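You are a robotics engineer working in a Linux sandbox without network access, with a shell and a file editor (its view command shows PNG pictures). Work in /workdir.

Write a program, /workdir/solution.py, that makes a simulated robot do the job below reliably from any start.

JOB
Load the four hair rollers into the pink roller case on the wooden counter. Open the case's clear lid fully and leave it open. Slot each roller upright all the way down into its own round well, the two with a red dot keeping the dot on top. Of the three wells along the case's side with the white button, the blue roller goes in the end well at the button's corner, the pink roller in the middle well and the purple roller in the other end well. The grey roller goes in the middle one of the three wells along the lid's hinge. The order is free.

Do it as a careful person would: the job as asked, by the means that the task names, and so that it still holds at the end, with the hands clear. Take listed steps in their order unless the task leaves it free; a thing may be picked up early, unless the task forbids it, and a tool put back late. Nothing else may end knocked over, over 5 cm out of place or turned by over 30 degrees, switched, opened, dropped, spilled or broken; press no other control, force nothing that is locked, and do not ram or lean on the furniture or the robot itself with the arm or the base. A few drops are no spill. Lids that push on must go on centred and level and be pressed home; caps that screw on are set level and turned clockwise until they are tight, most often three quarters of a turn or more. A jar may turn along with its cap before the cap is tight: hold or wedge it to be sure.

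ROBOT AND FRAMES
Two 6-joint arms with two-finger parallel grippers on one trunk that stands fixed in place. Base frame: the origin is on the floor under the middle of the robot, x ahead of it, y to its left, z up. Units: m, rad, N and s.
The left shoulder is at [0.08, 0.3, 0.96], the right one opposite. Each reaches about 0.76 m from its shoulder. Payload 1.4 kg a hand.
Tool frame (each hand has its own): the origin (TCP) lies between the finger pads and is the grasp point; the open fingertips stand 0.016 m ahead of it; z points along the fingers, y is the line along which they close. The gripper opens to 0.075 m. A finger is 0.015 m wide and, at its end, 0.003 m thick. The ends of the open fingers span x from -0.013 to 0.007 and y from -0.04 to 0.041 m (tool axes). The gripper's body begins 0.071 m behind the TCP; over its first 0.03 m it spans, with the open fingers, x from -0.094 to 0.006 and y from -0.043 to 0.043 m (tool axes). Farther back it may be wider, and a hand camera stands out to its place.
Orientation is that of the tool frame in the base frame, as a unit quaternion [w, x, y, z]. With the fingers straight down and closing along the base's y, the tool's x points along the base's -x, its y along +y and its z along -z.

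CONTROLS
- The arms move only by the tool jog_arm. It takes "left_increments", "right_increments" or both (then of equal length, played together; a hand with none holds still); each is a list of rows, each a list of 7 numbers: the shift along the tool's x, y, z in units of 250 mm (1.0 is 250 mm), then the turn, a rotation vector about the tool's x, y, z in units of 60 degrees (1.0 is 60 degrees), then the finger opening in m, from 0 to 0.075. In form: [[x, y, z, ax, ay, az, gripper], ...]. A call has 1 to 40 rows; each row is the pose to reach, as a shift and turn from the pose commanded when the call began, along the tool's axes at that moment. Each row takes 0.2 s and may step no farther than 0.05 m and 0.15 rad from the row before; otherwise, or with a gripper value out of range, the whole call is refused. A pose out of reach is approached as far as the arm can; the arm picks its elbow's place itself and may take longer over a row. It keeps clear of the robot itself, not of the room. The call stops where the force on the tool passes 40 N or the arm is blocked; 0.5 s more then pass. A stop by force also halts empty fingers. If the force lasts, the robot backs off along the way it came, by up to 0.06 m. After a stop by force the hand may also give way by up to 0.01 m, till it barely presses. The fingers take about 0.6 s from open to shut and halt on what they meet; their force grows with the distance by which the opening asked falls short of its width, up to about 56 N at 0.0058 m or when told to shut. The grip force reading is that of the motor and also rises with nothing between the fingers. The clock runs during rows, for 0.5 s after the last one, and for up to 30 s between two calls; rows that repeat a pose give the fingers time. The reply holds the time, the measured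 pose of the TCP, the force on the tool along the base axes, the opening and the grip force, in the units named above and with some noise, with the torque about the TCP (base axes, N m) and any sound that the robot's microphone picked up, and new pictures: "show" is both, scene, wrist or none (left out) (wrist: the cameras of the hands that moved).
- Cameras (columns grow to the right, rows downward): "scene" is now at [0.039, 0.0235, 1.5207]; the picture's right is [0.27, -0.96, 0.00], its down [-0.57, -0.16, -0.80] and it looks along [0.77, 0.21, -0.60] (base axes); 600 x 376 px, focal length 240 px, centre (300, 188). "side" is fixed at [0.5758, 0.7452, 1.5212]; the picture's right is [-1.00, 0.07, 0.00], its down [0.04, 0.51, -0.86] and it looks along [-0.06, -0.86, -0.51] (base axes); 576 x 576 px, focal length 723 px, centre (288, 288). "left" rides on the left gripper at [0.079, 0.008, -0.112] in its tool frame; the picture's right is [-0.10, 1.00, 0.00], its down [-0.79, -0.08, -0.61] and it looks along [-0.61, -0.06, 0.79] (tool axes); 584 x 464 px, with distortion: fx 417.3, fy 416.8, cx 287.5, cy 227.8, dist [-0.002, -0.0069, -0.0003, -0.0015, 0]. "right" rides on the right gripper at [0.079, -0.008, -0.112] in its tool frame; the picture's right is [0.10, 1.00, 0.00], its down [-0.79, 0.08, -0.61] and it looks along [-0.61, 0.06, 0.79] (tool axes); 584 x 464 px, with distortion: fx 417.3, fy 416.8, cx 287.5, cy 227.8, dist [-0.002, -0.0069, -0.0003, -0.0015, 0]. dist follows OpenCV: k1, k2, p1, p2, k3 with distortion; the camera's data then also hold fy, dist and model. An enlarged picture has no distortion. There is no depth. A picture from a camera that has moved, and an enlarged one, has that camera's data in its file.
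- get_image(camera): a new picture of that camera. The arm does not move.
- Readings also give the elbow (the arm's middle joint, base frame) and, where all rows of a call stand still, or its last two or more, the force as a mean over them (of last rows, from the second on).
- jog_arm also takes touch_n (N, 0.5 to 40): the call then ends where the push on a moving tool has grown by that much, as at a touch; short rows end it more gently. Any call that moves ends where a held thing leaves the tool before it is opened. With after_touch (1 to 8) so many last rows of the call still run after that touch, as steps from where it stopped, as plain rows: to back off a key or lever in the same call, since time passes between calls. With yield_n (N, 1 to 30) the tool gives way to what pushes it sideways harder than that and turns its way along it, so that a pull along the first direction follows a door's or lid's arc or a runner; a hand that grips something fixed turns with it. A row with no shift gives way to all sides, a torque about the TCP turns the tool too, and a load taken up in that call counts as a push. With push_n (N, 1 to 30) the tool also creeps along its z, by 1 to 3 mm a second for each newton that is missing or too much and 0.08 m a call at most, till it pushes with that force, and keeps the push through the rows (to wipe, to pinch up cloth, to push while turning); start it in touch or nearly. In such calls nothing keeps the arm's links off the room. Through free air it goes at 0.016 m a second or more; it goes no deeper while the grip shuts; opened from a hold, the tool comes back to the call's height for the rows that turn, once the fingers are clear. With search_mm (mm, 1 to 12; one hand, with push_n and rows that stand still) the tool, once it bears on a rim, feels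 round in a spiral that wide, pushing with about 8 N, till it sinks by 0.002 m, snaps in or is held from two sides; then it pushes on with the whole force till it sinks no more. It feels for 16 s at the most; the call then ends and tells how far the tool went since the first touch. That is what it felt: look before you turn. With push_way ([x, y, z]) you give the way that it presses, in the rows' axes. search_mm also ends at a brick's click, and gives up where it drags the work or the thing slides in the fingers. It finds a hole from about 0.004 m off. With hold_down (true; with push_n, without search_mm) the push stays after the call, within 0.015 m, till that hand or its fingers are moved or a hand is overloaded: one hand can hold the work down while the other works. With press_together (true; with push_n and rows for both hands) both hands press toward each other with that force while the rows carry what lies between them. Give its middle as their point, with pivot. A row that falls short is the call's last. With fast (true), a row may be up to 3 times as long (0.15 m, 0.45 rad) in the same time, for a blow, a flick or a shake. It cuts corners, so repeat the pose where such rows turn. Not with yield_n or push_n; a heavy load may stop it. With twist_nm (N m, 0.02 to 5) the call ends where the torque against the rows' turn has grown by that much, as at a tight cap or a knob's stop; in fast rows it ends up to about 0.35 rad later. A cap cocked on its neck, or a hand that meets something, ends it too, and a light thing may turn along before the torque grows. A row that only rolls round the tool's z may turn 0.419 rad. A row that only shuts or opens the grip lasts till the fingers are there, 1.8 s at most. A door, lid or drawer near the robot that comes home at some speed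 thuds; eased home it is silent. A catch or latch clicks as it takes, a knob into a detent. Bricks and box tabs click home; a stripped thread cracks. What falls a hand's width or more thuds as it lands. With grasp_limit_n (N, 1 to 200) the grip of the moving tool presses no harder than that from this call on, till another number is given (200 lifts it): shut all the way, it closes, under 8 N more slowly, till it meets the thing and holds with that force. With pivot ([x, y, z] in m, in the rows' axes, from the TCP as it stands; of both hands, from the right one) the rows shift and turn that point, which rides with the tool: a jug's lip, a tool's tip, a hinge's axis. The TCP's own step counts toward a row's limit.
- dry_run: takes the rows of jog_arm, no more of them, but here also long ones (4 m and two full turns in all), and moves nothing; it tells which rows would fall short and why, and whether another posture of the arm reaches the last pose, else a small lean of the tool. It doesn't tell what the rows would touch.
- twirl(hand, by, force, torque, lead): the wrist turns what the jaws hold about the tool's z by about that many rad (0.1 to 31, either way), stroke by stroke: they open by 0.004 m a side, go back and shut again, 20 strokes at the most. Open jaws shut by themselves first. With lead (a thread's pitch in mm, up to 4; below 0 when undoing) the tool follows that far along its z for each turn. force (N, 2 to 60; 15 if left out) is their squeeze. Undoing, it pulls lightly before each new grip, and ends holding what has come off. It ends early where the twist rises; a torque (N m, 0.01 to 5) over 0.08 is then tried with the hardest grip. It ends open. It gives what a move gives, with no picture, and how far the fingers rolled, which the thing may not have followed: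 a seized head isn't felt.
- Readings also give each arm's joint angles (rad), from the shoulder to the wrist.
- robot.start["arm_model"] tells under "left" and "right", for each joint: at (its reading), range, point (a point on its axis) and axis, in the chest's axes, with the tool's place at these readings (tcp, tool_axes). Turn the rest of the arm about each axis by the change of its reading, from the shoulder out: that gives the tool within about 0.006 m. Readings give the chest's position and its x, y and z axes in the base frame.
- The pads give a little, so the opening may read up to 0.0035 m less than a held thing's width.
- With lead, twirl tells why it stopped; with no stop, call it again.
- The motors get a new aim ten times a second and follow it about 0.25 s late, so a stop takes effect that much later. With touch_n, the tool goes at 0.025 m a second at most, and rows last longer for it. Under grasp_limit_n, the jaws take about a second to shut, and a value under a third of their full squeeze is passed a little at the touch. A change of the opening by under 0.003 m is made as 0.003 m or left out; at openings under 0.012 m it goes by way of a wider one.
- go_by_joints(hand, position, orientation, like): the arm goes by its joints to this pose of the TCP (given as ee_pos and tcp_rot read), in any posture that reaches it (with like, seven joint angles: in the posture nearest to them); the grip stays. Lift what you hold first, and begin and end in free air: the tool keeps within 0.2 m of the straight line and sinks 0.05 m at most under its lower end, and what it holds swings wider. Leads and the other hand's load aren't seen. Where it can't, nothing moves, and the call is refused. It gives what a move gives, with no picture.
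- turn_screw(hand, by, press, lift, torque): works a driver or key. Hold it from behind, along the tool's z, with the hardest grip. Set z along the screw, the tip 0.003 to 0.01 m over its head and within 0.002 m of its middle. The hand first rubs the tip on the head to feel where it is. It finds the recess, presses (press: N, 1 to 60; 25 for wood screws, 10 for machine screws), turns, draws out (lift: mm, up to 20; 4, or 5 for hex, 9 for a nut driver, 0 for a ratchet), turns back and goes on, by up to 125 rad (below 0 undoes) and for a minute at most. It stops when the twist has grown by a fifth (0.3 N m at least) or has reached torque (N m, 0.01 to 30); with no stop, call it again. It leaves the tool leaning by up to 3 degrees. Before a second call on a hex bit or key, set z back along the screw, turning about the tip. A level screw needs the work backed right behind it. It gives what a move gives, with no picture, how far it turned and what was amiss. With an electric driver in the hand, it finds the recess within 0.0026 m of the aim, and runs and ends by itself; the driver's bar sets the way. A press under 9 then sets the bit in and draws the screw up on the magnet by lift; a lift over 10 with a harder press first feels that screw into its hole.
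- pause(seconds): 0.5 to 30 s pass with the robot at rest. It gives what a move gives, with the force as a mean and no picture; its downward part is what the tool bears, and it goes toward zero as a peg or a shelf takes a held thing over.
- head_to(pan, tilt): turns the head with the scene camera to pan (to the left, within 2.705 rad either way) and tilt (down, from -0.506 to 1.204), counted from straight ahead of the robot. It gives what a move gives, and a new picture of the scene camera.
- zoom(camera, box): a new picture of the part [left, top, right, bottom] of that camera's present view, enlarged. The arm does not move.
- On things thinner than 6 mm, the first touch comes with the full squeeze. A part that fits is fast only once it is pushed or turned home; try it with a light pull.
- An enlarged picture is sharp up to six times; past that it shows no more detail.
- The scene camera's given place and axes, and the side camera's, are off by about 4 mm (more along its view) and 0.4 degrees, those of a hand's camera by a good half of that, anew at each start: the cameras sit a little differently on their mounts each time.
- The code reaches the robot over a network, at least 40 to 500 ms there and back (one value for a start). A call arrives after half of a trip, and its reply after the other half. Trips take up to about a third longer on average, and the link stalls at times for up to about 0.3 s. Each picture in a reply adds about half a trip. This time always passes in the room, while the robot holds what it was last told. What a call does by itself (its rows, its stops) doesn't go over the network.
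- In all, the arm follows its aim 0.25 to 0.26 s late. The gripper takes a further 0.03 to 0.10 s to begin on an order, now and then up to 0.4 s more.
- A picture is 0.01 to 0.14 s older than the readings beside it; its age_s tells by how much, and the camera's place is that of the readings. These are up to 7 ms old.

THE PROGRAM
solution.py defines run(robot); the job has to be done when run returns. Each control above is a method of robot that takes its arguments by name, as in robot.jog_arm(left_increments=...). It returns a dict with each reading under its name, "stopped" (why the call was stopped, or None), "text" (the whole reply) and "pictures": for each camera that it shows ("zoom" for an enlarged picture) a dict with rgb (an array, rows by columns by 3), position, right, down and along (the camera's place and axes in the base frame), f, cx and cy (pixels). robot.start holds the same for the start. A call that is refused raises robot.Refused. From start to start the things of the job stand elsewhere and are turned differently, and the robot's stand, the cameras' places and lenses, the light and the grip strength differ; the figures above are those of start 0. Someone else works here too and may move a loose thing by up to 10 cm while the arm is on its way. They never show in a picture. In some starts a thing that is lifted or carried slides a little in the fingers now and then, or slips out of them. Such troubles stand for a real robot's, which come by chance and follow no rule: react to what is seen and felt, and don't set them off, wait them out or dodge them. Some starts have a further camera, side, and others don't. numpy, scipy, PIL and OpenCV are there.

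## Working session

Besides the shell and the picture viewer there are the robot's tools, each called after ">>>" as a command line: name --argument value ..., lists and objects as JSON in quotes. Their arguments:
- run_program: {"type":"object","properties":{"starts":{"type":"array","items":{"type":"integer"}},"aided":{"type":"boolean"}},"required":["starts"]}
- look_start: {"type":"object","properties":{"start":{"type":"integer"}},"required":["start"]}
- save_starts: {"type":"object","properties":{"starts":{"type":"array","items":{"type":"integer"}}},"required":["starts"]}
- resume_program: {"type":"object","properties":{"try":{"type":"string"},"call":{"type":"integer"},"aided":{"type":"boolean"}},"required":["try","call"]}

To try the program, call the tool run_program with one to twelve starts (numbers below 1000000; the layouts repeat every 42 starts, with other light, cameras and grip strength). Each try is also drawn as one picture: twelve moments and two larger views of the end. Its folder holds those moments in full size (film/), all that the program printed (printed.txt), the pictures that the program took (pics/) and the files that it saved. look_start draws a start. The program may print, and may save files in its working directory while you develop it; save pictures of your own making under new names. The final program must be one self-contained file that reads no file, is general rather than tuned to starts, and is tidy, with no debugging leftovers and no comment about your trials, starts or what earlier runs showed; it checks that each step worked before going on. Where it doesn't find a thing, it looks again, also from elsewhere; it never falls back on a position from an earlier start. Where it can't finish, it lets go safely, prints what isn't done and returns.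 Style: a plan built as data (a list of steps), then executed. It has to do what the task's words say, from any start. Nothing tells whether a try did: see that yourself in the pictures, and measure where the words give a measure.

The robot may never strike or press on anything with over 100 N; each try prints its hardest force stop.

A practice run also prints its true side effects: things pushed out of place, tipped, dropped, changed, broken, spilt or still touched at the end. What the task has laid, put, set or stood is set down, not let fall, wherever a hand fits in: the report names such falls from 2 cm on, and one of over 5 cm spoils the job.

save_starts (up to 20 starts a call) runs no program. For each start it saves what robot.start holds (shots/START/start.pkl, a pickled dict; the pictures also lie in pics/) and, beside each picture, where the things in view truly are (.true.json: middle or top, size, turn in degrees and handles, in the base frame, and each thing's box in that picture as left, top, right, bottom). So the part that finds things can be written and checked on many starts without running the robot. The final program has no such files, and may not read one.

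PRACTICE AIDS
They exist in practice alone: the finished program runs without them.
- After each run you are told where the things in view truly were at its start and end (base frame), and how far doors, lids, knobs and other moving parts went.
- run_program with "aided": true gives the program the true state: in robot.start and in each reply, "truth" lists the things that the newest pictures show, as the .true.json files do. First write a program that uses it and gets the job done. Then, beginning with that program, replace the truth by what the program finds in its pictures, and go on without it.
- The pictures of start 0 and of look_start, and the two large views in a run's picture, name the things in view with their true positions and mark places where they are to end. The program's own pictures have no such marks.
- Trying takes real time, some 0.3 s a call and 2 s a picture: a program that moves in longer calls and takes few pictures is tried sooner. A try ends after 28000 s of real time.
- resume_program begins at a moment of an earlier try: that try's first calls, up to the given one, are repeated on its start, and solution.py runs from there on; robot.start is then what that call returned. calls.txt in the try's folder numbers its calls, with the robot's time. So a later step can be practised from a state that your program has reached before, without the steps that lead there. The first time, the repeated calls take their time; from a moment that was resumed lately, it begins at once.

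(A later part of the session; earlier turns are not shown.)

```bash
cd /workdir; ls; wc -l src/*.py dev/rec.py; cat src/a_head.py src/b_arm.py
```

```text
dev
pics
runs
shots
solution.py
src
start0
view
   89 src/a_head.py
  183 src/b_arm.py
  342 src/c_pic.py
  301 src/d_plan.py
  343 src/e_job.py
   44 dev/rec.py
 1302 total
"""Open the roller case and stand each of the four hair rollers in its well.

The head camera finds the case and the rollers. Each arm is calibrated against the six metal rims of the wells,
which its hand camera sees. The plan is a list of steps; each step is checked when it has run, and what is left
is planned anew from a fresh look.
"""
import itertools
from dataclasses import dataclass, replace
from functools import cache, cached_property
from operator import itemgetter

import cv2
import numpy as np
from scipy.optimize import least_squares
from scipy.spatial.transform import Rotation

UP = np.array([0.0, 0.0, 1.0])
OPEN = 0.075


class Failed(Exception):
    """A step did not have the effect that it should have had."""


# ---------------------------------------------------------------- geometry

def unit(v):
    return v / np.linalg.norm(v, axis=-1, keepdims=True)


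def turn(vector):
    return cv2.Rodrigues(np.asarray(vector, float))[0]


def turn_vector(matrix):
    return Rotation.from_matrix(matrix).as_rotvec()


def heading(degrees):
    return np.array([np.cos(np.radians(degrees)), np.sin(np.radians(degrees)), 0.0])


def tool_axes(azimuth, pitch, roll=0.0):
    """Fingers swung up from straight down by pitch, towards azimuth, then rolled; all in degrees."""
    a, p, r = np.radians([azimuth, pitch, roll])
    return turn([0, 0, a]) @ turn([0, -p, 0]) @ np.diag([-1.0, 1.0, -1.0]) @ turn([0, 0, r])


@dataclass
class Pose:
    p: np.ndarray
    R: np.ndarray

    def __matmul__(self, other):
        return Pose(self.p + self.R @ other.p, self.R @ other.R)

    def inverse(self):
        return Pose(-self.R.T @ self.p, self.R.T)

    def out(self, local):
        return np.asarray(local) @ self.R.T + self.p

    def into(self, world):
        return (np.asarray(world) - self.p) @ self.R

    def shifted(self, shift):
        return Pose(self.p + shift, self.R)

    def nudged(self, twist):
        return Pose(self.p + twist[:3], turn(twist[3:6]) @ self.R)

    def minus(self, other):
        return np.r_[self.p - other.p, turn_vector(self.R @ other.R.T)]


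def between(a, b, step, angle_step):
    """Poses on the straight way from a to b, b included."""
    twist = b.minus(a)
    count = int(max(1, np.ceil(np.linalg.norm(twist[:3]) / step), np.ceil(np.linalg.norm(twist[3:]) / angle_step)))
    return [a.nudged(twist * i / count) for i in range(1, count + 1)]



def grid(*axes):
    return np.array(list(itertools.product(*axes)), float)


def span(limit, step):
    return np.linspace(-limit, limit, 2 * round(limit / step) + 1)

# ---------------------------------------------------------------- arms

JOINTS = [0, 1, 3, 4, 5, 6]
FRICTION_LAG = np.array([0.003, 0.0135, 0.0085, 0.008, 0.006, 0.0055])
BACKLASH = np.array([0.002, 0.0, 0.0, 0.0, 0.0015, 0.0018])
# Expected size of: six joint offsets, shift and tilt of the arm's foot, shift and turn of the camera's mount.
ERROR_SIZE = np.r_[0.012, 0.02, 0.02, 0.06, 0.04, 0.05, 0.015, 0.012, 0.006, 0.01, 0.012, [0.0025] * 3, [0.004] * 3]


class Kinematics:
    """Forward and inverse kinematics of one arm, from the model that the robot gives."""

    def __init__(self, start, side):
        model, chest = start["arm_model"][side], np.array(start["chest position"])
        self.at, self.limits = np.array(model["at"])[JOINTS], np.array(model["range"])[JOINTS]
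        self.points, self.axes = np.array(model["point"])[JOINTS] + chest, unit(np.array(model["axis"])[JOINTS])
        self.home = Pose(np.array(model["tcp"]) + chest, Rotation.from_matrix(np.array(model["tool_axes"]).T).as_matrix())
        points, axes = self.points, self.axes
        wrist = points[5] + axes[5] * (np.cross(points[4] - points[5], axes[4]) @ np.cross(axes[5], axes[4]))
        self.wrist = self.home.into(wrist)
        self.links = np.linalg.norm(np.diff([points[1], points[2], points[3], wrist], axis=0), axis=1)
        self.foot = np.r_[points[0, :2], points[1, 2]]
        self.shoulder = np.linalg.norm(points[1] - self.foot)
        self.signs = np.sign([axes[0, 2], 1, 1, 1, -axes[4] @ self.home.R[:, 0], axes[5] @ self.home.R[:, 2]])
        self.zeros = np.zeros(6)
        self.zeros = self.at - self.solve(self.home)[0]

    def solve(self, pose):
        """Joint angles for a pose, and how much of the arm's length is left over."""
        w = pose.out(self.wrist) - self.foot
        azimuth = np.arctan2(w[1], w[0])
        c, s = np.cos(azimuth), np.sin(azimuth)
        x, y, z = pose.R.T @ np.array([[c, -s, 0], [s, c, 0], [0, 0, 1]])
        slope = np.arctan2(z[2], z[0])
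        upper, fore, hand = self.links
        a, b = np.hypot(w[0], w[1]) - self.shoulder - hand * np.cos(slope), w[2] - hand * np.sin(slope)
        span = np.hypot(a, b)
        bend = np.arccos(np.clip((span ** 2 - upper ** 2 - fore ** 2) / (2 * upper * fore), -1, 1))
        lift = np.arctan2(b, a) + np.arctan2(fore * np.sin(bend), upper + fore * np.cos(bend))
        level = np.array([z[2], 0, -z[0]])
        angles = [azimuth, -lift, bend, lift - bend - slope, np.arcsin(np.clip(z[1], -1, 1)),
                  np.arctan2(-y @ level, x @ level)]
        return self.zeros + self.signs * angles, upper + fore - span

    def forward(self, joints):
        p, R = np.zeros(3), np.eye(3)
        for point, axis, angle in zip(self.points, self.axes, joints - self.at):
            step = turn(axis * angle)
            p, R = p + R @ (point - step @ point), R @ step
        return Pose(p, R) @ self.home


class Hand:
    """One arm with its gripper and camera. It is told true poses and makes up for reading errors and friction."""

    def __init__(self, robot, side):
        self.robot, self.side = robot, side
        self.outward = 1 if side == "left" else -1
        self.model = Kinematics(robot.start, side)
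        self.errors = np.zeros(len(ERROR_SIZE))
        self.fixes = []
        self.slack = np.zeros(6)
        self.opening = OPEN
        self.joints = None
        self.note(robot.start)
        self.restart()
        self.mount = self.reading.inverse() @ Picture(robot.start["pictures"][side]).pose

    def note(self, reply):
        w, x, y, z = reply[self.side + "_tcp_rot"]
        self.reading = Pose(np.array(reply[self.side + "_ee_pos"]), Rotation.from_quat([x, y, z, w]).as_matrix())
        joints = self.model.solve(self.reading)[0]
        if self.joints is not None:
            self.slack = np.clip(self.slack - (joints - self.joints), -BACKLASH, BACKLASH)
        self.joints = joints
        self.gap = reply[self.side + "_finger_gap"]

    def restart(self):
        """Take the command to be where the arm is. Drift is what the friction model leaves unexplained."""
        self.command, self.trailing, self.drift = self.reading, self.joints, np.zeros(6)

    # -- calibration

    def foot_error(self, errors):
        tilt = turn([errors[9], errors[10], 0])
        return Pose(self.model.foot - tilt @ self.model.foot + errors[6:9], tilt)

    def true_pose(self, joints, slack=0.0, errors=None):
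        errors = self.errors if errors is None else errors
        return self.foot_error(errors) @ self.model.forward(joints + slack + errors[:6])

    def true_mount(self, errors=None):
        return self.mount.nudged((self.errors if errors is None else errors)[11:])

    @property
    def pose(self):
        return self.true_pose(self.joints, self.slack)

    @property
    def camera(self):
        return self.pose @ self.true_mount()

    def learn(self, camera):
        """Take in where the hand camera was seen to be, and fit the arm's errors to all such fixes."""
        lever = np.eye(6)
        lever[:3, 3:] = np.cross(np.eye(3), 0.15 * camera.R[:, 2])
        noise = lever @ np.diag(np.r_[[0.0009] * 3, [0.0032] * 3] ** 2) @ lever.T
        self.fixes.append((self.joints, self.slack, camera, np.linalg.cholesky(np.linalg.inv(noise)).T))

        def misfit(x):
            errors = x * ERROR_SIZE
            mount = self.true_mount(errors)
            parts = [w @ (self.true_pose(q, slack, errors) @ mount).minus(seen) for q, slack, seen, w in self.fixes]
            at_home = self.true_pose(self.model.at, 0.0, errors).p - self.model.home.p
            return np.concatenate(parts + [x, at_home / 0.007])

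        self.errors = least_squares(misfit, self.errors / ERROR_SIZE, max_nfev=6).x * ERROR_SIZE

    def joints_for(self, pose):
        joints, spare = self.model.solve(self.foot_error(self.errors).inverse() @ pose)
        return joints - self.errors[:6], spare

    def spare_reach(self, pose):
        """How much of the arm's length is left over at a pose; below zero where a joint can't get there."""
        joints, spare = self.joints_for(pose)
        room = np.minimum(joints - self.model.limits[:, 0], self.model.limits[:, 1] - joints)
        return spare if room.min() > 0.08 else -1.0

    def azimuth_to(self, point):
        return np.degrees(np.arctan2(*(point - self.model.foot)[1::-1]))

    # -- motion

    @property
    def aim(self):
        """Where the hand would be if nothing held it back."""
        return self.true_pose(self.trailing, self.slack).nudged(self.drift)

    def move(self, *waypoints, opening=None, step=0.03, touching=False):
        """Go through true poses in straight lines, by one step in a row."""
        if opening is not None:
            self.opening = opening
        poses = [pose for a, b in zip((self.aim,) + waypoints, waypoints) for pose in between(a, b, step, min(0.09, 6 * step))]
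        commands = [self.command]
        lag, slack = self.model.solve(self.command)[0] - self.trailing, self.slack
        for pose in poses:
            wanted = self.joints_for(pose.nudged(-self.drift))[0]
            slack = np.clip(slack - 8 * (wanted - slack - self.trailing), -BACKLASH, BACKLASH)
            lag = np.clip(lag + 8 * (wanted - slack - self.trailing), -FRICTION_LAG, FRICTION_LAG)
            joints = np.clip(wanted - slack + lag, *(self.model.limits + [0.04, -0.04]).T)
            self.trailing = np.clip(self.trailing, joints - FRICTION_LAG, joints + FRICTION_LAG)
            commands += between(commands[-1], self.model.forward(joints), 0.048, 0.145)
        commands = commands[1:] + commands[-1:]
        for first in range(0, len(commands), 40):
            self.jog(commands[first:first + 40])
        missed = self.reading.minus(self.model.forward(self.trailing)) - self.drift
        if not touching:
            self.drift = self.drift + 0.4 * missed

    def jog(self, commands, **options):
        rows = [[*map(float, np.r_[d.p / 0.25, turn_vector(d.R) / np.radians(60), self.opening])]
                for d in (self.command.inverse() @ command for command in commands)]
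        reply = self.robot.jog_arm(**{self.side + "_increments": rows}, **options)
        self.note(reply)
        self.command = commands[-1]
        if reply["stopped"] or "out of reach" in reply["text"]:
            self.restart()
            raise Failed(f"the {self.side} arm stopped short ({reply['stopped'] or 'out of reach'})")

    def settle(self, pose, tolerance=0.0025):
        for _ in range(3):
            if np.linalg.norm(self.pose.p - pose.p) > tolerance:
                self.move(pose, step=0.006)

    def grip(self, opening, **options):
        self.opening = opening
        self.jog([self.command] * 3, **options)

    def look(self):
        picture = Picture(self.robot.get_image(camera=self.side)["pictures"][self.side])
        picture.pose = self.camera
        return picture
```

```bash
cd /workdir; cat src/c_pic.py
```

```text
# ---------------------------------------------------------------- the things of the job

# The case's frame lies on the counter under the middle of the wells; x runs from the button's side to the hinge.
WELLS = np.array([[x, y] for x in (-0.026, 0.026) for y in (-0.06, 0.0, 0.06)])
WELL_RADIUS, RIM_RADIUS, FLOOR, RIM = 0.0205, 0.0215, 0.035, 0.057
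BUTTON = np.array([-0.072, -0.05, 0.018])
HINGE = np.array([0.062, 0.0, 0.11])
LID_STOP = 105.0
# Boxes as (middle, half size). The lid's frame lies on the hinge.
CASE_BOXES = [((0, 0, 0.0175), (0.067, 0.105, 0.0175)), ((0, 0, 0.046), (0.048, 0.082, 0.011)),
              ((0.063, 0, 0.055), (0.004, 0.1, 0.055)), (BUTTON, (0.006, 0.008, 0.008))]
TAB = ((-0.135, 0, -0.037), (0.005, 0.02, 0.002))
LID_BOXES = [((-0.0645, 0, 0), (0.0645, 0.11, 0.002)), ((-0.128, 0, -0.036), (0.001, 0.11, 0.036)), TAB,
             ((-0.0645, 0.109, -0.036), (0.0645, 0.001, 0.036)), ((-0.0645, -0.109, -0.036), (0.0645, 0.001, 0.036))]
LENGTH, RIB_DEPTH = 0.06, 0.001
PINK, WOOD = 5.0, -62.0


@dataclass(frozen=True)
class Roller:
    """A roller's frame lies in its middle, with z towards the end that belongs on top."""
    name: str
    radius: float
    ribs: int
    hue: float | None
    dotted: bool
    well: tuple


ROLLERS = [Roller("grey", 0.018, 7, None, True, (0.026, 0.0)),
           Roller("pink", 0.015, 6, PINK, False, (-0.026, 0.0)),
           Roller("blue", 0.017, 6, 155.0, False, (-0.026, -0.06)),
           Roller("purple", 0.018, 7, 52.0, True, (-0.026, 0.06))]


def lid_frame(case, angle):
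    return case @ Pose(HINGE, turn([0, np.radians(angle), 0]))


def along_axis(centre, axis):
    """A frame whose z is the given axis, turned from upright by the shortest way."""
    side = np.cross(UP, axis) + [1e-9, 0, 0]
    return Pose(np.asarray(centre, float), turn(unit(side) * np.arccos(np.clip(axis[2], -1, 1))))


# ---------------------------------------------------------------- pictures

class Picture:
    """A camera picture with the best known pose of its camera."""

    def __init__(self, data):
        self.data, self.rgb = data, np.asarray(data["rgb"])
        axes = np.array([data["right"], data["down"], data["along"]]).T
        self.pose = Pose(np.array(data["position"], float), Rotation.from_matrix(axes).as_matrix())
        self.height, self.width = self.rgb.shape[:2]
        self.scale = np.array([data["f"], data.get("fy", data["f"])])
        self.centre = np.array([data["cx"], data["cy"]])
        self.smooth = cv2.GaussianBlur(self.rgb.astype(np.float32), (0, 0), 0.7)
        self.log = np.log(self.smooth + 10)
        self.likenesses = {}

    def project(self, points):
        local = self.pose.into(points)
        depth = np.maximum(local[..., 2], 0.01)
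        x, y = local[..., 0] / depth, local[..., 1] / depth
        if self.data.get("dist") is not None:
            k1, k2, p1, p2, k3 = self.data["dist"]
            r2 = np.minimum(x * x + y * y, 1.5)
            gain = 1 + r2 * (k1 + r2 * (k2 + r2 * k3))
            x, y = (x * gain + 2 * p1 * x * y + p2 * (r2 + 2 * x * x),
                    y * gain + p1 * (r2 + 2 * y * y) + 2 * p2 * x * y)
        return self.centre + self.scale * np.stack([x, y], -1)

    def on_level(self, pixels, height):
        flat = (np.asarray(pixels, float) - self.centre) / self.scale
        rays = np.concatenate([flat, np.ones_like(flat[..., :1])], -1) @ self.pose.R.T
        return self.pose.p + rays * ((height - self.pose.p[2]) / np.minimum(rays[..., 2:], -1e-3))

    def shows(self, pixels, border=2):
        return ((pixels > border) & (pixels < [self.width - 1 - border, self.height - 1 - border])).all(-1)

    def pixels_per_metre(self, point):
        return self.scale[0] / max(self.pose.into(point)[2], 0.05)

    def likeness(self, hue):
        """How much every pixel looks like a hue in degrees, or like grey if there is none."""
        if hue not in self.likenesses:
            red, blue = self.log[..., 0] - self.log[..., 1], self.log[..., 2] - self.log[..., 1] + 0.05
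            colourful = np.clip((np.hypot(red, blue) - 0.17) / 0.1, 0, 1)
            apart = (np.degrees(np.arctan2(blue, red)) - (hue or 0) + 180) % 360 - 180
            self.likenesses[hue] = 1 - colourful if hue is None else np.clip((32 - np.abs(apart)) / 12, 0, 1) * colourful
        return self.likenesses[hue]

    def contrast(self, points, others):
        change = sample(self.log, self.project(points)) - sample(self.log, self.project(others))
        return 1 - np.exp(-(change ** 2).sum(-1) / 0.08)

    def borders(self, hue, inner, outer):
        """How much the picture looks as if a thing of this hue ended between each inner and outer point."""
        pixels = self.project(inner)
        inside, outside = sample(self.likeness(hue), pixels), sample(self.likeness(hue), self.project(outer))
        return inside * (1 - 0.3 * outside) * self.contrast(inner, outer) * self.shows(pixels)


def sample(image, pixels):
    """Interpolated values of an image; beyond its border they are those of the border."""
    flat = np.asarray(pixels, np.float32).reshape(-1, 2)
    padded = np.resize(flat, (len(flat) // 1000 + 1, 1000, 2))
    values = cv2.remap(image, padded, None, cv2.INTER_LINEAR, borderMode=cv2.BORDER_REPLICATE)
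    return values.reshape(-1, *image.shape[2:])[:len(flat)].reshape(np.shape(pixels)[:-1] + image.shape[2:])


def swung(pose, twist, pivot):
    R = turn(twist[3:])
    return Pose(pivot + twist[:3] + R @ (pose.p - pivot), R @ pose.R)


def snap(picture, expected, spread, pivot, start, curve, strength, reaches):
    """Pull a thing's curves on to the marks that they make in a picture.

    The thing lies near the expected pose; spread is the matrix that makes a typical twist about the pivot of six
    numbers of size one. curve(pose) gives points and tangents in the thing's frame, and strength(pixels, normals)
    tells how clear a mark is, from 1 upward for a good one. Returns the pose and which points found their marks.
    """
    def posed(x):
        return swung(expected, spread @ x, pivot)

    x, found = np.array(start, float), np.zeros(0, bool)
    for reach in reaches:
        pose = posed(x)
        points, tangents = curve(pose)
        pixels = picture.project(pose.out(points))
        ways = picture.project(pose.out(points + 1e-4 * tangents)) - pixels
        normals = unit(ways[:, ::-1] * [1, -1] + 1e-12)
        offsets = np.arange(-reach, reach + 0.01, 0.25)
        marks = strength(pixels[:, None] + offsets[:, None] * normals[:, None], normals[:, None])
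        best = (np.minimum(marks, 3 + 0.1 * marks) * (1 - 0.3 * (offsets / reach) ** 2)).argmax(1)
        for _ in range(4):
            near = np.clip(best[:, None] + [0, -1, 1], 0, len(offsets) - 1)
            best = near[np.arange(len(best)), np.take_along_axis(marks, near, 1).argmax(1)]
        clear = marks[np.arange(len(best)), best]
        used = (best > 0) & (best < len(offsets) - 1) & (clear > 0.25) & picture.shows(pixels)
        weights = used * np.sqrt(np.clip(clear, 0, 1))
        targets = pixels + offsets[best, None] * normals

        def apart(x):
            return ((picture.project(posed(x).out(points)) - targets) * normals).sum(1)

        def misfit(x):
            errors = apart(x) / max(0.5, reach / 6)
            return np.r_[weights * np.sign(errors) * np.sqrt(np.log1p(errors ** 2)), 0.7 * x]

        x = least_squares(misfit, x, max_nfev=8).x
        found = used & (np.abs(apart(x)) < 1.0)
    return posed(x), found


# ---------------------------------------------------------------- finding the case

def rim_curves(_pose=None):
    angles = np.tile(np.arange(48) * np.pi / 24, len(WELLS))
    outward = np.c_[np.cos(angles), np.sin(angles), 0 * angles]
    return np.c_[WELLS.repeat(48, 0), 0 * angles + RIM] + RIM_RADIUS * outward, np.cross(UP, outward)


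def fit_case(picture, expected, spread, pivot, trials, shift):
    """The case's pose from the bright rims of its wells, and the share of the rims that shows.

    Each trial (six numbers, as for snap) is slid over the picture by up to so many pixels; the best is refined.
    """
    points = rim_curves()[0]
    width = 0.0018 * picture.pixels_per_metre(expected.out(RIM * UP))
    green = np.log(picture.rgb[..., 1].astype(np.float32) + 20)
    fine = cv2.GaussianBlur(green, (0, 0), max(0.6, 0.3 * width))
    ridges = fine - cv2.GaussianBlur(green, (0, 0), max(1.8, 1.2 * width))
    coarse = cv2.GaussianBlur(np.clip(ridges, 0, 0.08), (0, 0), 1.5)
    coarse = cv2.copyMakeBorder(coarse - cv2.GaussianBlur(coarse, (0, 0), 8), *[shift] * 4, cv2.BORDER_CONSTANT)
    best = (-np.inf,)
    for trial in trials:
        pixels = picture.project(swung(expected, spread @ trial, pivot).out(points))
        shown = picture.shows(pixels)
        template = np.zeros(green.shape, np.float32)
        np.add.at(template, tuple(np.round(pixels[shown]).astype(int).T[::-1]), 1)
        _, score, _, corner = cv2.minMaxLoc(cv2.matchTemplate(coarse, template, cv2.TM_CCORR))
        if score > best[0]:
            best = (score, trial, shown, pixels[shown] + corner - shift)
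    _, trial, shown, targets = best

    def misfit(x):
        return np.r_[(picture.project(swung(expected, spread @ x, pivot).out(points[shown])) - targets).ravel() / 5, x]

    def strength(pixels, normals):
        flanks = [sample(fine, pixels + side * max(2.0, 1.3 * width) * normals) for side in (-1, 1)]
        return sample(ridges, pixels) / 0.1 * (sample(fine, pixels) > np.maximum(*flanks))

    pose, found = snap(picture, expected, spread, pivot, least_squares(misfit, trial).x, rim_curves, strength,
                       (6, 4, 3, 2, 2))
    return pose, found.mean()


# ---------------------------------------------------------------- finding the rollers

def outline(roller, centres, axes, eye, grown=0.0, count=14):
    """Points on the outlines of rollers seen from the eye, and the tangents there."""
    centres, axes = np.atleast_2d(centres)[:, None], np.atleast_2d(axes)[:, None]
    ahead = ((eye - centres) * axes).sum(-1, keepdims=True)
    across = eye - centres - ahead * axes + 1e-9
    towards, sideways = unit(across), np.cross(axes, unit(across))
    limb = np.arccos(np.clip(roller.radius / np.linalg.norm(across, axis=-1, keepdims=True), 0, 1))
    steps = ((np.arange(count) + 0.5) / count * 2 - 1)[:, None]
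    points, tangents = [], []
    for side in (-1, 1):
        radius = roller.radius - RIB_DEPTH * np.abs(roller.ribs * (steps + 1) % 2 - 1) + grown
        points.append(centres + steps * LENGTH / 2 * axes + radius * (np.cos(limb) * towards + side * np.sin(limb) * sideways))
        tangents.append(axes + 0 * steps)
        facing = side * ahead > LENGTH / 2
        angles = np.where(facing, np.pi + (np.pi - limb) * steps, limb * steps)
        radius = roller.radius - RIB_DEPTH + grown
        points.append(centres + side * (LENGTH / 2 + grown) * axes
                      + radius * (np.cos(angles) * towards + np.sin(angles) * sideways))
        tangents.append(np.cos(angles) * sideways - np.sin(angles) * towards)
    return np.concatenate(points, 1), np.concatenate(tangents, 1)


def outline_scores(picture, roller, centres, axes, above=-np.inf, band=0.002):
    """For each of many poses, how well the picture shows the roller there, from 0 to 1."""
    scores = [np.zeros(0)]
    for first in range(0, len(centres), 4000):
        part = slice(first, first + 4000)
        inner, outer = (outline(roller, centres[part], axes[part], picture.pose.p, grown, 8)[0]
                        for grown in (-band, band))
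        counted = inner[..., 2] > above
        scores.append((picture.borders(roller.hue, inner, outer) * counted).sum(1) / np.maximum(counted.sum(1), 1))
    return np.concatenate(scores)


def fit_roller(picture, roller, expected, spread, trials=(), above=-np.inf):
    """A roller's pose from its outline above some height, and the share of that outline that shows.

    The fit starts from the expected pose and from the best few of the trials; spread and trials are as for snap.
    """
    density = picture.pixels_per_metre(expected.p)
    starts = [np.zeros(6)]
    if len(trials):
        twists = trials @ spread.T
        centres, axes = expected.p + twists[:, :3], Rotation.from_rotvec(twists[:, 3:]).apply(expected.R[:, 2])
        scores = outline_scores(picture, roller, centres, axes, above)
        leading = np.argsort(-scores)[:300]
        scores[leading] += outline_scores(picture, roller, centres[leading], axes[leading], above, 0.001)
        for _ in range(3):
            starts.append(trials[scores.argmax()])
            scores[np.linalg.norm((twists - twists[scores.argmax()]) * [1, 1, 1, 0.03, 0.03, 0.03], axis=1) < 0.004] = -1

    def curve(pose):
        points, tangents = outline(roller, np.zeros(3), UP, pose.into(picture.pose.p), count=28)
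        heights = pose.out(points[0])[:, 2]
        kept = heights > min(above, np.median(heights))
        return points[0, kept], tangents[0, kept]

    def strength(pixels, normals):
        before, after = (sample(picture.smooth, pixels + side * 0.8 * normals) for side in (-1, 1))
        step = np.linalg.norm(after - before, axis=-1) / (2.4 * np.sqrt(before.mean((1, 2))[:, None] + 10))
        away = (pixels - pixels.mean((0, 1))).mean(1, keepdims=True)
        outward = normals * np.sign((away * normals).sum(-1, keepdims=True))
        return step * sample(picture.likeness(roller.hue), pixels - max(2, density / 1000) * outward)

    reaches = [max(1.5, round(reach * density)) for reach in (0.003, 0.002, 0.0012, 0.0008)]
    fits = [snap(picture, expected, spread, expected.p, start, curve, strength, reaches) for start in starts]
    shares = np.array([found.mean() for _, found in fits])
    best = (shares + 0.05 * (np.arange(len(fits)) == 0)).argmax()
    return fits[best][0], shares[best]


def end_marks(picture, roller, pose):
    """How clearly the end that faces the camera shows as an end, and how red its middle is."""
    eye = pose.into(picture.pose.p)
    end = np.sign(eye[2]) * LENGTH / 2 * UP
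    around = np.array([heading(np.degrees(np.arctan2(eye[1], eye[0])) + angle) for angle in range(-60, 300, 30)])
    middle, ring = end + 0.002 * around, end + (roller.radius - 0.0028) * around
    wall = 0.9 * end + roller.radius * around[:5]
    marks = picture.contrast(pose.out(middle), pose.out(ring)).mean() + picture.contrast(pose.out(ring[:5]), pose.out(wall)).mean()
    log = sample(picture.log, picture.project(pose.out(middle)))
    return marks / 2, np.median(log[:, 0] - np.maximum(log[:, 1], log[:, 2]))


def best_resting(picture, roller, centres, axes, spread):
    """The likeliest of many resting poses, refined and with its dotted end told, and its score."""
    scores = outline_scores(picture, roller, centres, axes)
    best = (None, 0.0)
    for _ in range(3):
        if len(scores) and scores.max() > 0.3:
            first = scores.argmax()
            pose, share = fit_roller(picture, roller, along_axis(centres[first], axes[first]), spread)
            marks, red = end_marks(picture, roller, pose)
            if roller.dotted and (red > 0.45) != (pose.into(picture.pose.p)[2] > 0):
                pose = along_axis(pose.p, -pose.R[:, 2])
            score = 0.4 * share + 0.4 * outline_scores(picture, roller, [pose.p], [pose.R[:, 2]])[0] + 0.2 * marks
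            best = max(best, (pose, score), key=lambda found: found[1])
            scores[np.linalg.norm(centres - centres[first], axis=1) < 0.008] = 0
    return best


def candidates(picture, roller, spots, height, axes):
    """All pairs of a spot that has the roller's colour at this height and an axis."""
    centres = spots + height * UP
    blur = 0.005 * picture.pixels_per_metre(centres.mean(0))
    pixels = picture.project(centres)
    coloured = sample(cv2.GaussianBlur(picture.likeness(roller.hue), (0, 0), blur), pixels) > 0.55
    centres = centres[coloured & picture.shows(pixels)]
    return centres.repeat(len(axes), 0), np.tile(axes, (len(centres), 1))


def find_standing(picture, roller, spots):
    return best_resting(picture, roller, *candidates(picture, roller, spots, LENGTH / 2, [UP]),
                        np.diag([0.004, 0.004, 0.0005, 0.005, 0.005, 0]))


def find_lying(picture, roller, spots):
    axes = [heading(angle) for angle in range(0, 180, 12)]
    return best_resting(picture, roller, *candidates(picture, roller, spots[::2], roller.radius, axes),
                        np.diag([0.004, 0.004, 0.0005, 0.005, 0.005, 0.15]))


def lid_angle(picture, case):
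    """The lid's angle from where its pink tab shows, and how clearly it does."""
    angles, scores = np.arange(-1, LID_STOP + 3, 0.5), []
    middle, half = np.array(TAB)
    for angle in angles:
        lid = lid_frame(case, angle)
        up = unit(np.cross(lid.into(picture.pose.p) - middle, [0, 1, 0]))
        height = np.abs(up) @ half
        marks = []
        for grown in (-0.0018, 0.0018):
            sides = grid([-height - grown, height + grown], span(0.015, 0.006))
            ends = grid(span(height / 2, height / 2), [-half[1] - grown, half[1] + grown])
            marks.append(lid.out(middle + np.r_[sides, ends] @ [up, [0, 1, 0]]))
        votes = picture.borders(PINK, *marks)
        scores.append(np.prod([part.mean() + 0.02 for part in np.split(votes, [(len(votes) - 6) // 2, len(votes) - 6])]) ** (1 / 3))
    scores = np.convolve(scores, [0.25, 0.5, 0.25], "same")
    return float(np.clip(angles[scores.argmax()], 0, LID_STOP)), scores.max()
```

```bash
cd /workdir; cat src/d_plan.py
```

```text
# ---------------------------------------------------------------- room to move

GRIP_DEPTH, GRIP_SHORT = 0.013, 0.005
HOVER = 0.014
HOOKED, LID_OPEN = 58.0, 102.0


@dataclass
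class World:
    """What is known of the counter; a roller that was not found has no pose."""
    case: Pose
    edge: float
    lid: float
    rollers: dict
    seated: frozenset

    def well(self, roller):
        return self.case.out([*roller.well, FLOOR + LENGTH / 2])

    def loose(self):
        return [roller for roller in self.rollers if roller not in self.seated]

    def with_roller(self, roller, centre, seated):
        return replace(self, rollers={**self.rollers, roller: along_axis(centre, UP)},
                       seated=self.seated | {roller} if seated else self.seated)

    def like(self, other):
        return (self.seated == other.seated and self.rollers.keys() == other.rollers.keys()
                and np.linalg.norm(self.case.p - other.case.p) < 0.006
                and np.digitize(self.lid, [HOOKED, LID_OPEN]) == np.digitize(other.lid, [HOOKED, LID_OPEN])
                and all(np.linalg.norm(self.rollers[roller].p - other.rollers[roller].p) < 0.01 for roller in self.loose()))

    def counter(self):
        return Solid(Pose(np.array([self.edge + 1, 0, self.case.p[2] - 1]), np.eye(3)), np.ones(3))

    def fixtures(self):
        frames = [self.case] * len(CASE_BOXES) + [lid_frame(self.case, self.lid)] * len(LID_BOXES)
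        return [self.counter()] + [Solid(Pose(frame.out(middle), frame.R), np.array(half))
                                   for frame, (middle, half) in zip(frames, CASE_BOXES + LID_BOXES)]

    def others(self, roller=None):
        return [Solid(pose, np.array([other.radius, LENGTH / 2])) for other, pose in self.rollers.items() if other != roller]

    def aloft(self, pose, held=None):
        """The nearest pose in the free space that lies above all rollers and in front of the case."""
        points, radii = hand_shape(OPEN, held)
        local = self.case.into(pose.out(points))
        way = unit(self.case.R.T @ pose.R[:, 2] * [1, 1, 0] + [0.3, 0, 0])
        back = way / max(way[0], 0.3) * max((local[:, 0] + radii).max() + 0.085, 0)
        return pose.shifted(max(0.08 - (local[:, 2] - radii).min(), 0) * UP - self.case.R @ back)


@dataclass
class Solid:
    """A box with three half sizes, or a cylinder with a radius and a half length."""
    pose: Pose
    half: np.ndarray

    def distance(self, points):
        local = np.abs(self.pose.into(points))
        if len(self.half) == 2:
            local = np.stack([np.hypot(local[..., 0], local[..., 1]), local[..., 2]], -1)
        beyond = local - self.half
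        return np.linalg.norm(np.maximum(beyond, 0), axis=-1) + np.minimum(beyond.max(-1), 0)


@cache
def gripper_shape(opening):
    """Balls that cover the fingers, the gripper's body, and the camera on its stalk: x, y, z, radius."""
    balls = []
    for behind, side, across, outward in itertools.product((0, 0.008, 0.018, 0.03, 0.045, 0.06, 0.075), (-1, 1), (0, 0.5, 1), (0, 1)):
        balls.append([0.005 - across * (0.0105 + 0.84 * behind), side * (opening / 2 + outward * (0.003 + 0.4 * behind)),
                      0.016 - behind, 0])
    balls += [[x, y, z, 0.01] for x, y, z in itertools.product((-0.004, -0.044, -0.084), span(0.05, 0.025), (-0.07, -0.1))]
    balls += [[-0.04, 0, z, 0.045] for z in (-0.13, -0.18)]
    balls += [[x, 0, -0.09 - 0.3 * x, 0.009] for x in (0.02, 0.035, 0.05, 0.065)]
    return np.array(balls + [[0.086, y, -0.121, 0.015] for y in (-0.008, 0.008)])


def hand_shape(opening, held=None):
    """Points and radii in the tool's frame; held is a roller and its pose in that frame."""
    balls = gripper_shape(round(opening, 3))
    if held:
        roller, pose = held
        skin = [pose.out(roller.radius * heading(angle) + height * UP)
                for angle in range(0, 360, 45) for height in span(LENGTH / 2, LENGTH / 4)]
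        balls = np.r_[balls, np.c_[skin, np.zeros(len(skin))]]
    return balls[:, :3], balls[:, 3]


def tightness(room):
    return np.inf if room < 0.003 else 4 * np.exp((0.003 - room) / 0.004)


class Route:
    """Ways of one hand, each given as (poses, opening, what it holds), and what they cost among obstacles."""

    def __init__(self, hand, *ways):
        self.hand, self.ways, self.known = hand, ways, {}
        poses = [pose for way in ways for pose in way[0]]
        spare = min(hand.spare_reach(pose) for pose in poses)
        self.strain = np.inf if spare < 0.002 else 2 * np.exp((0.002 - spare) / 0.003)
        self.strain += 0.5 * (hand.joints_for(poses[-1])[0][4] - hand.model.at[4]) ** 2

    @cached_property
    def swept(self):
        parts = []
        for poses, opening, held in self.ways:
            points, radii = hand_shape(opening, held)
            steps = poses[:1] + [pose for a, b in zip(poses, poses[1:]) for pose in between(a, b, 0.012, 0.1)]
            parts += [np.c_[pose.out(points), radii] for pose in steps]
        return np.concatenate(parts)

    def cost(self, solids):
        total = self.strain
        for solid in solids:
            if np.isfinite(total):
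                key = solid.pose.p.tobytes() + solid.pose.R.tobytes()
                    self.known[key] = tightness((solid.distance(self.swept[:, :3]) - self.swept[:, 3]).min())
                total += self.known[key]
        return total


# ---------------------------------------------------------------- the hand's ways

def grasp(pitch, azimuth):
    """The tool's pose in a roller's frame."""
    R = tool_axes(azimuth, pitch)
    return Pose((LENGTH / 2 - GRIP_DEPTH) * UP - GRIP_SHORT * R[:, 2], R)


def standing_off(pose, distance=0.045):
    return pose.shifted(-distance * pose.R[:, 2])


def way_in(world, pose, held=None, back=0.0):
    """From the free space to a pose: level at first, then steeply down."""
    high = world.aloft(pose, held)
    over = pose.shifted((high.p[2] - pose.p[2]) * UP - back * unit(pose.R[:, 2] * [1, 1, 0] + 1e-9))
    return [world.aloft(over, held), over, pose]


def picking(world, hand, roller, tool, held):
    """The way to a roller, and the way up with it."""
    lifted = tool.shifted(0.012 * UP)
    return Route(hand, (way_in(world, standing_off(tool)) + [tool], 2 * roller.radius + 0.028, None),
                 (way_in(world, lifted, (roller, held), 0.02)[::-1], 2 * roller.radius, (roller, held)))


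def upright(held, centre, azimuth):
    """The tool's pose that stands what it holds upright at a place."""
    tool = held.inverse()
    R = turn((np.radians(azimuth) - np.arctan2(tool.R[1, 2], tool.R[0, 2])) * UP)
    return Pose(centre, R) @ tool


def placing(world, hand, roller, held, centre, azimuth):
    """The way to just above a place, down on to it, and away with open fingers."""
    tool = upright(held, centre, azimuth)
    in_case = centre[2] - world.case.p[2] > LENGTH / 2 + FLOOR / 2
    hover = tool.shifted((HOVER + (RIM - FLOOR) * in_case) * UP)
    return Route(hand, (way_in(world, hover, (roller, held), 0.03), 2 * roller.radius, (roller, held)),
                 ([hover, tool], 2 * roller.radius, None),
                 ([tool] + way_in(world, standing_off(tool, 0.035))[::-1], 2 * roller.radius + 0.014, None))


def hook_pose(case, angle, style, back=0.0):
    """The open hand on its side, with the lower fingertip under the lid's tab."""
    azimuth, pitch, roll = style
    R = case.R @ tool_axes(azimuth, pitch + 0.2 * angle, roll)
    tip = lid_frame(case, angle).out([-0.13 - back, 0, -0.048])
    return Pose(tip - R @ [0, -np.sign(R[2, 1]) * OPEN / 2, 0.016], R)


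def push_pose(case, angle, style):
    """The shut hand, with the fingers' sloping backs against the lid's free edge."""
    azimuth, across = style
    R = case.R @ tool_axes(azimuth, 85 + 0.25 * (angle - 65))
    return Pose(lid_frame(case, angle).out([-0.128, across, -0.072]) - R @ [-0.0223, 0, -0.004], R)


def hooking(world, hand, style):
    arc = [hook_pose(world.case, angle, style) for angle in np.linspace(world.lid, 76, 6)]
    return Route(hand, (way_in(world, hook_pose(world.case, world.lid, style, 0.028)) + arc, OPEN, None))


def pushing(world, hand, style):
    arc = [push_pose(world.case, angle, style) for angle in np.linspace(world.lid - 10, LID_STOP + 1, 4)]
    return Route(hand, ([arc[0].shifted(-0.09 * world.case.R[:, 0])] + arc, 0.0, None))


# ---------------------------------------------------------------- planning

@dataclass
class Step:
    """One step of a plan, and the world as it should be afterwards."""
    action: str
    hand: Hand
    outcome: World
    roller: Roller = None
    details: tuple = ()


class Planner:
    """Chooses hands, grasps and the order, and sets rollers aside that are in the way or can't be seated as they lie."""
    PITCHES = (46, 52, 56, 59, 62, 65, 68, 70, 72, 74, 76, 79, 82)
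    SHIFT_COST = 3.5

    def __init__(self, hands):
        self.hands, self.routes = hands, {}

    def picks(self, world, hand, roller, pitch):
        pose = world.rollers[roller]
        key = ("pick", hand.side, roller, pitch, pose.p.tobytes())
        if key not in self.routes:
            self.routes[key] = []
            outward = heading(hand.azimuth_to(pose.p))
            for azimuth in range(0, 360, 12):
                tool, held = pose @ grasp(pitch, azimuth), grasp(pitch, azimuth).inverse()
                if tool.R[:, 2] @ outward > 0.6 * np.hypot(*tool.R[:2, 2]) and hand.spare_reach(tool) > 0:
                    self.routes[key].append((picking(world, hand, roller, tool, held), held))
        return self.routes[key]

    def places(self, world, hand, roller, held, centre):
        key = ("place", hand.side, roller, held.R[:, 2].round(3).tobytes(), centre.tobytes())
        if key not in self.routes:
            azimuths = [azimuth for azimuth in hand.azimuth_to(centre) + span(40, 8)
                        if hand.spare_reach(upright(held, centre, azimuth)) > 0]
            self.routes[key] = [(placing(world, hand, roller, held, centre, azimuth), azimuth) for azimuth in azimuths]
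        return self.routes[key]

    @staticmethod
    def cheapest(options, solids):
        return min(((route.cost(solids), detail) for route, detail in options), key=itemgetter(0), default=(np.inf, None))

    def carry(self, world, roller, centre, seat):
        """The cheapest step that takes a roller to a place, with its cost."""
        solids = world.fixtures() + world.others(roller)
        best = (np.inf, None)
        for hand, pitch in itertools.product(self.hands, self.PITCHES if seat else (30, 38, 46, 54)):
            there = self.cheapest(self.places(world, hand, roller, grasp(pitch, 0).inverse(), centre), solids)[0]
            there += (pitch - 46) ** 2 / 600 + max(pitch - 71, 0) ** 2 / 25
            if there < best[0]:
                here, held = self.cheapest(self.picks(world, hand, roller, pitch), solids)
                if here + there < best[0]:
                    outcome = world.with_roller(roller, centre, seat)
                    best = (here + there, Step("seat" if seat else "set_aside", hand, outcome, roller, (held, centre)))
        return best

    def lid_step(self, world):
        solids = [world.counter()] + world.others()
        if world.lid < HOOKED:
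            styles = [(hand, (-hand.outward * azimuth, pitch, -hand.outward * roll)) for hand in self.hands
                      for azimuth, pitch, roll in itertools.product((12,), (58, 52), (90, -90))]
            action, way, angle = "hook_lid", hooking, 73.0
        else:
            styles = [(hand, (-12 * hand.outward, 0.05 * hand.outward)) for hand in self.hands]
            action, way, angle = "push_lid", pushing, LID_STOP
        cost, (hand, style) = self.cheapest([(way(world, *choice), choice) for choice in styles], solids)
        return cost, Step(action, hand, replace(world, lid=angle), details=(style,))

    def loading(self, world, known=None):
        """The cheapest steps that open the lid and seat as many rollers as can be, with their cost."""
        known = {} if known is None else known
        key = (world.lid, world.seated)
        if key not in known:
            if world.lid < LID_OPEN:
                firsts = [self.lid_step(world)]
            else:
                firsts = [self.carry(world, roller, world.well(roller), True) for roller in world.loose()]
            options = [(100.0 * (len(world.loose()) + (world.lid < LID_OPEN)), [])]
            for cost, step in firsts:
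                if np.isfinite(cost):
                    more, steps = self.loading(step.outcome, known)
                    options.append((cost + more, [step] + steps))
            known[key] = min(options, key=itemgetter(0))
        return known[key]

    @staticmethod
    def free_spots(world, roller, near):
        """Places along the counter's edge with room around them, the best first."""
        spots = grid([world.edge + 0.05], world.case.p[1] + span(0.24, 0.04), [world.case.p[2] + LENGTH / 2])
        room = np.min([solid.distance(spots) for solid in world.others(roller)] + [np.full(len(spots), 0.1)], 0)
        worth = room + 0.3 * np.minimum(np.abs(spots[:, 1] - world.case.p[1]), 0.16) - 0.2 * np.abs(spots[:, 1] - near[1])
        return [spots[i] for i in np.argsort(-worth) if room[i] > 0.05]

    def plan(self, world, shifts=2):
        best = self.loading(world)
        if best[0] > 3 * self.SHIFT_COST and shifts:
            firsts = [self.carry(world, roller, spot, False) for roller in world.loose()
                      for spot in self.free_spots(world, roller, world.rollers[roller].p)[:3]]
            firsts = sorted((first for first in firsts if np.isfinite(first[0])), key=itemgetter(0))
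            for depth in range(shifts):
                for cost, step in firsts:
                    if cost + self.SHIFT_COST < best[0] and (depth == 0 or best[0] > 100):
                        more, steps = self.plan(step.outcome, depth)
                        best = min(best, (cost + self.SHIFT_COST + more, [step] + steps), key=itemgetter(0))
        return best
```

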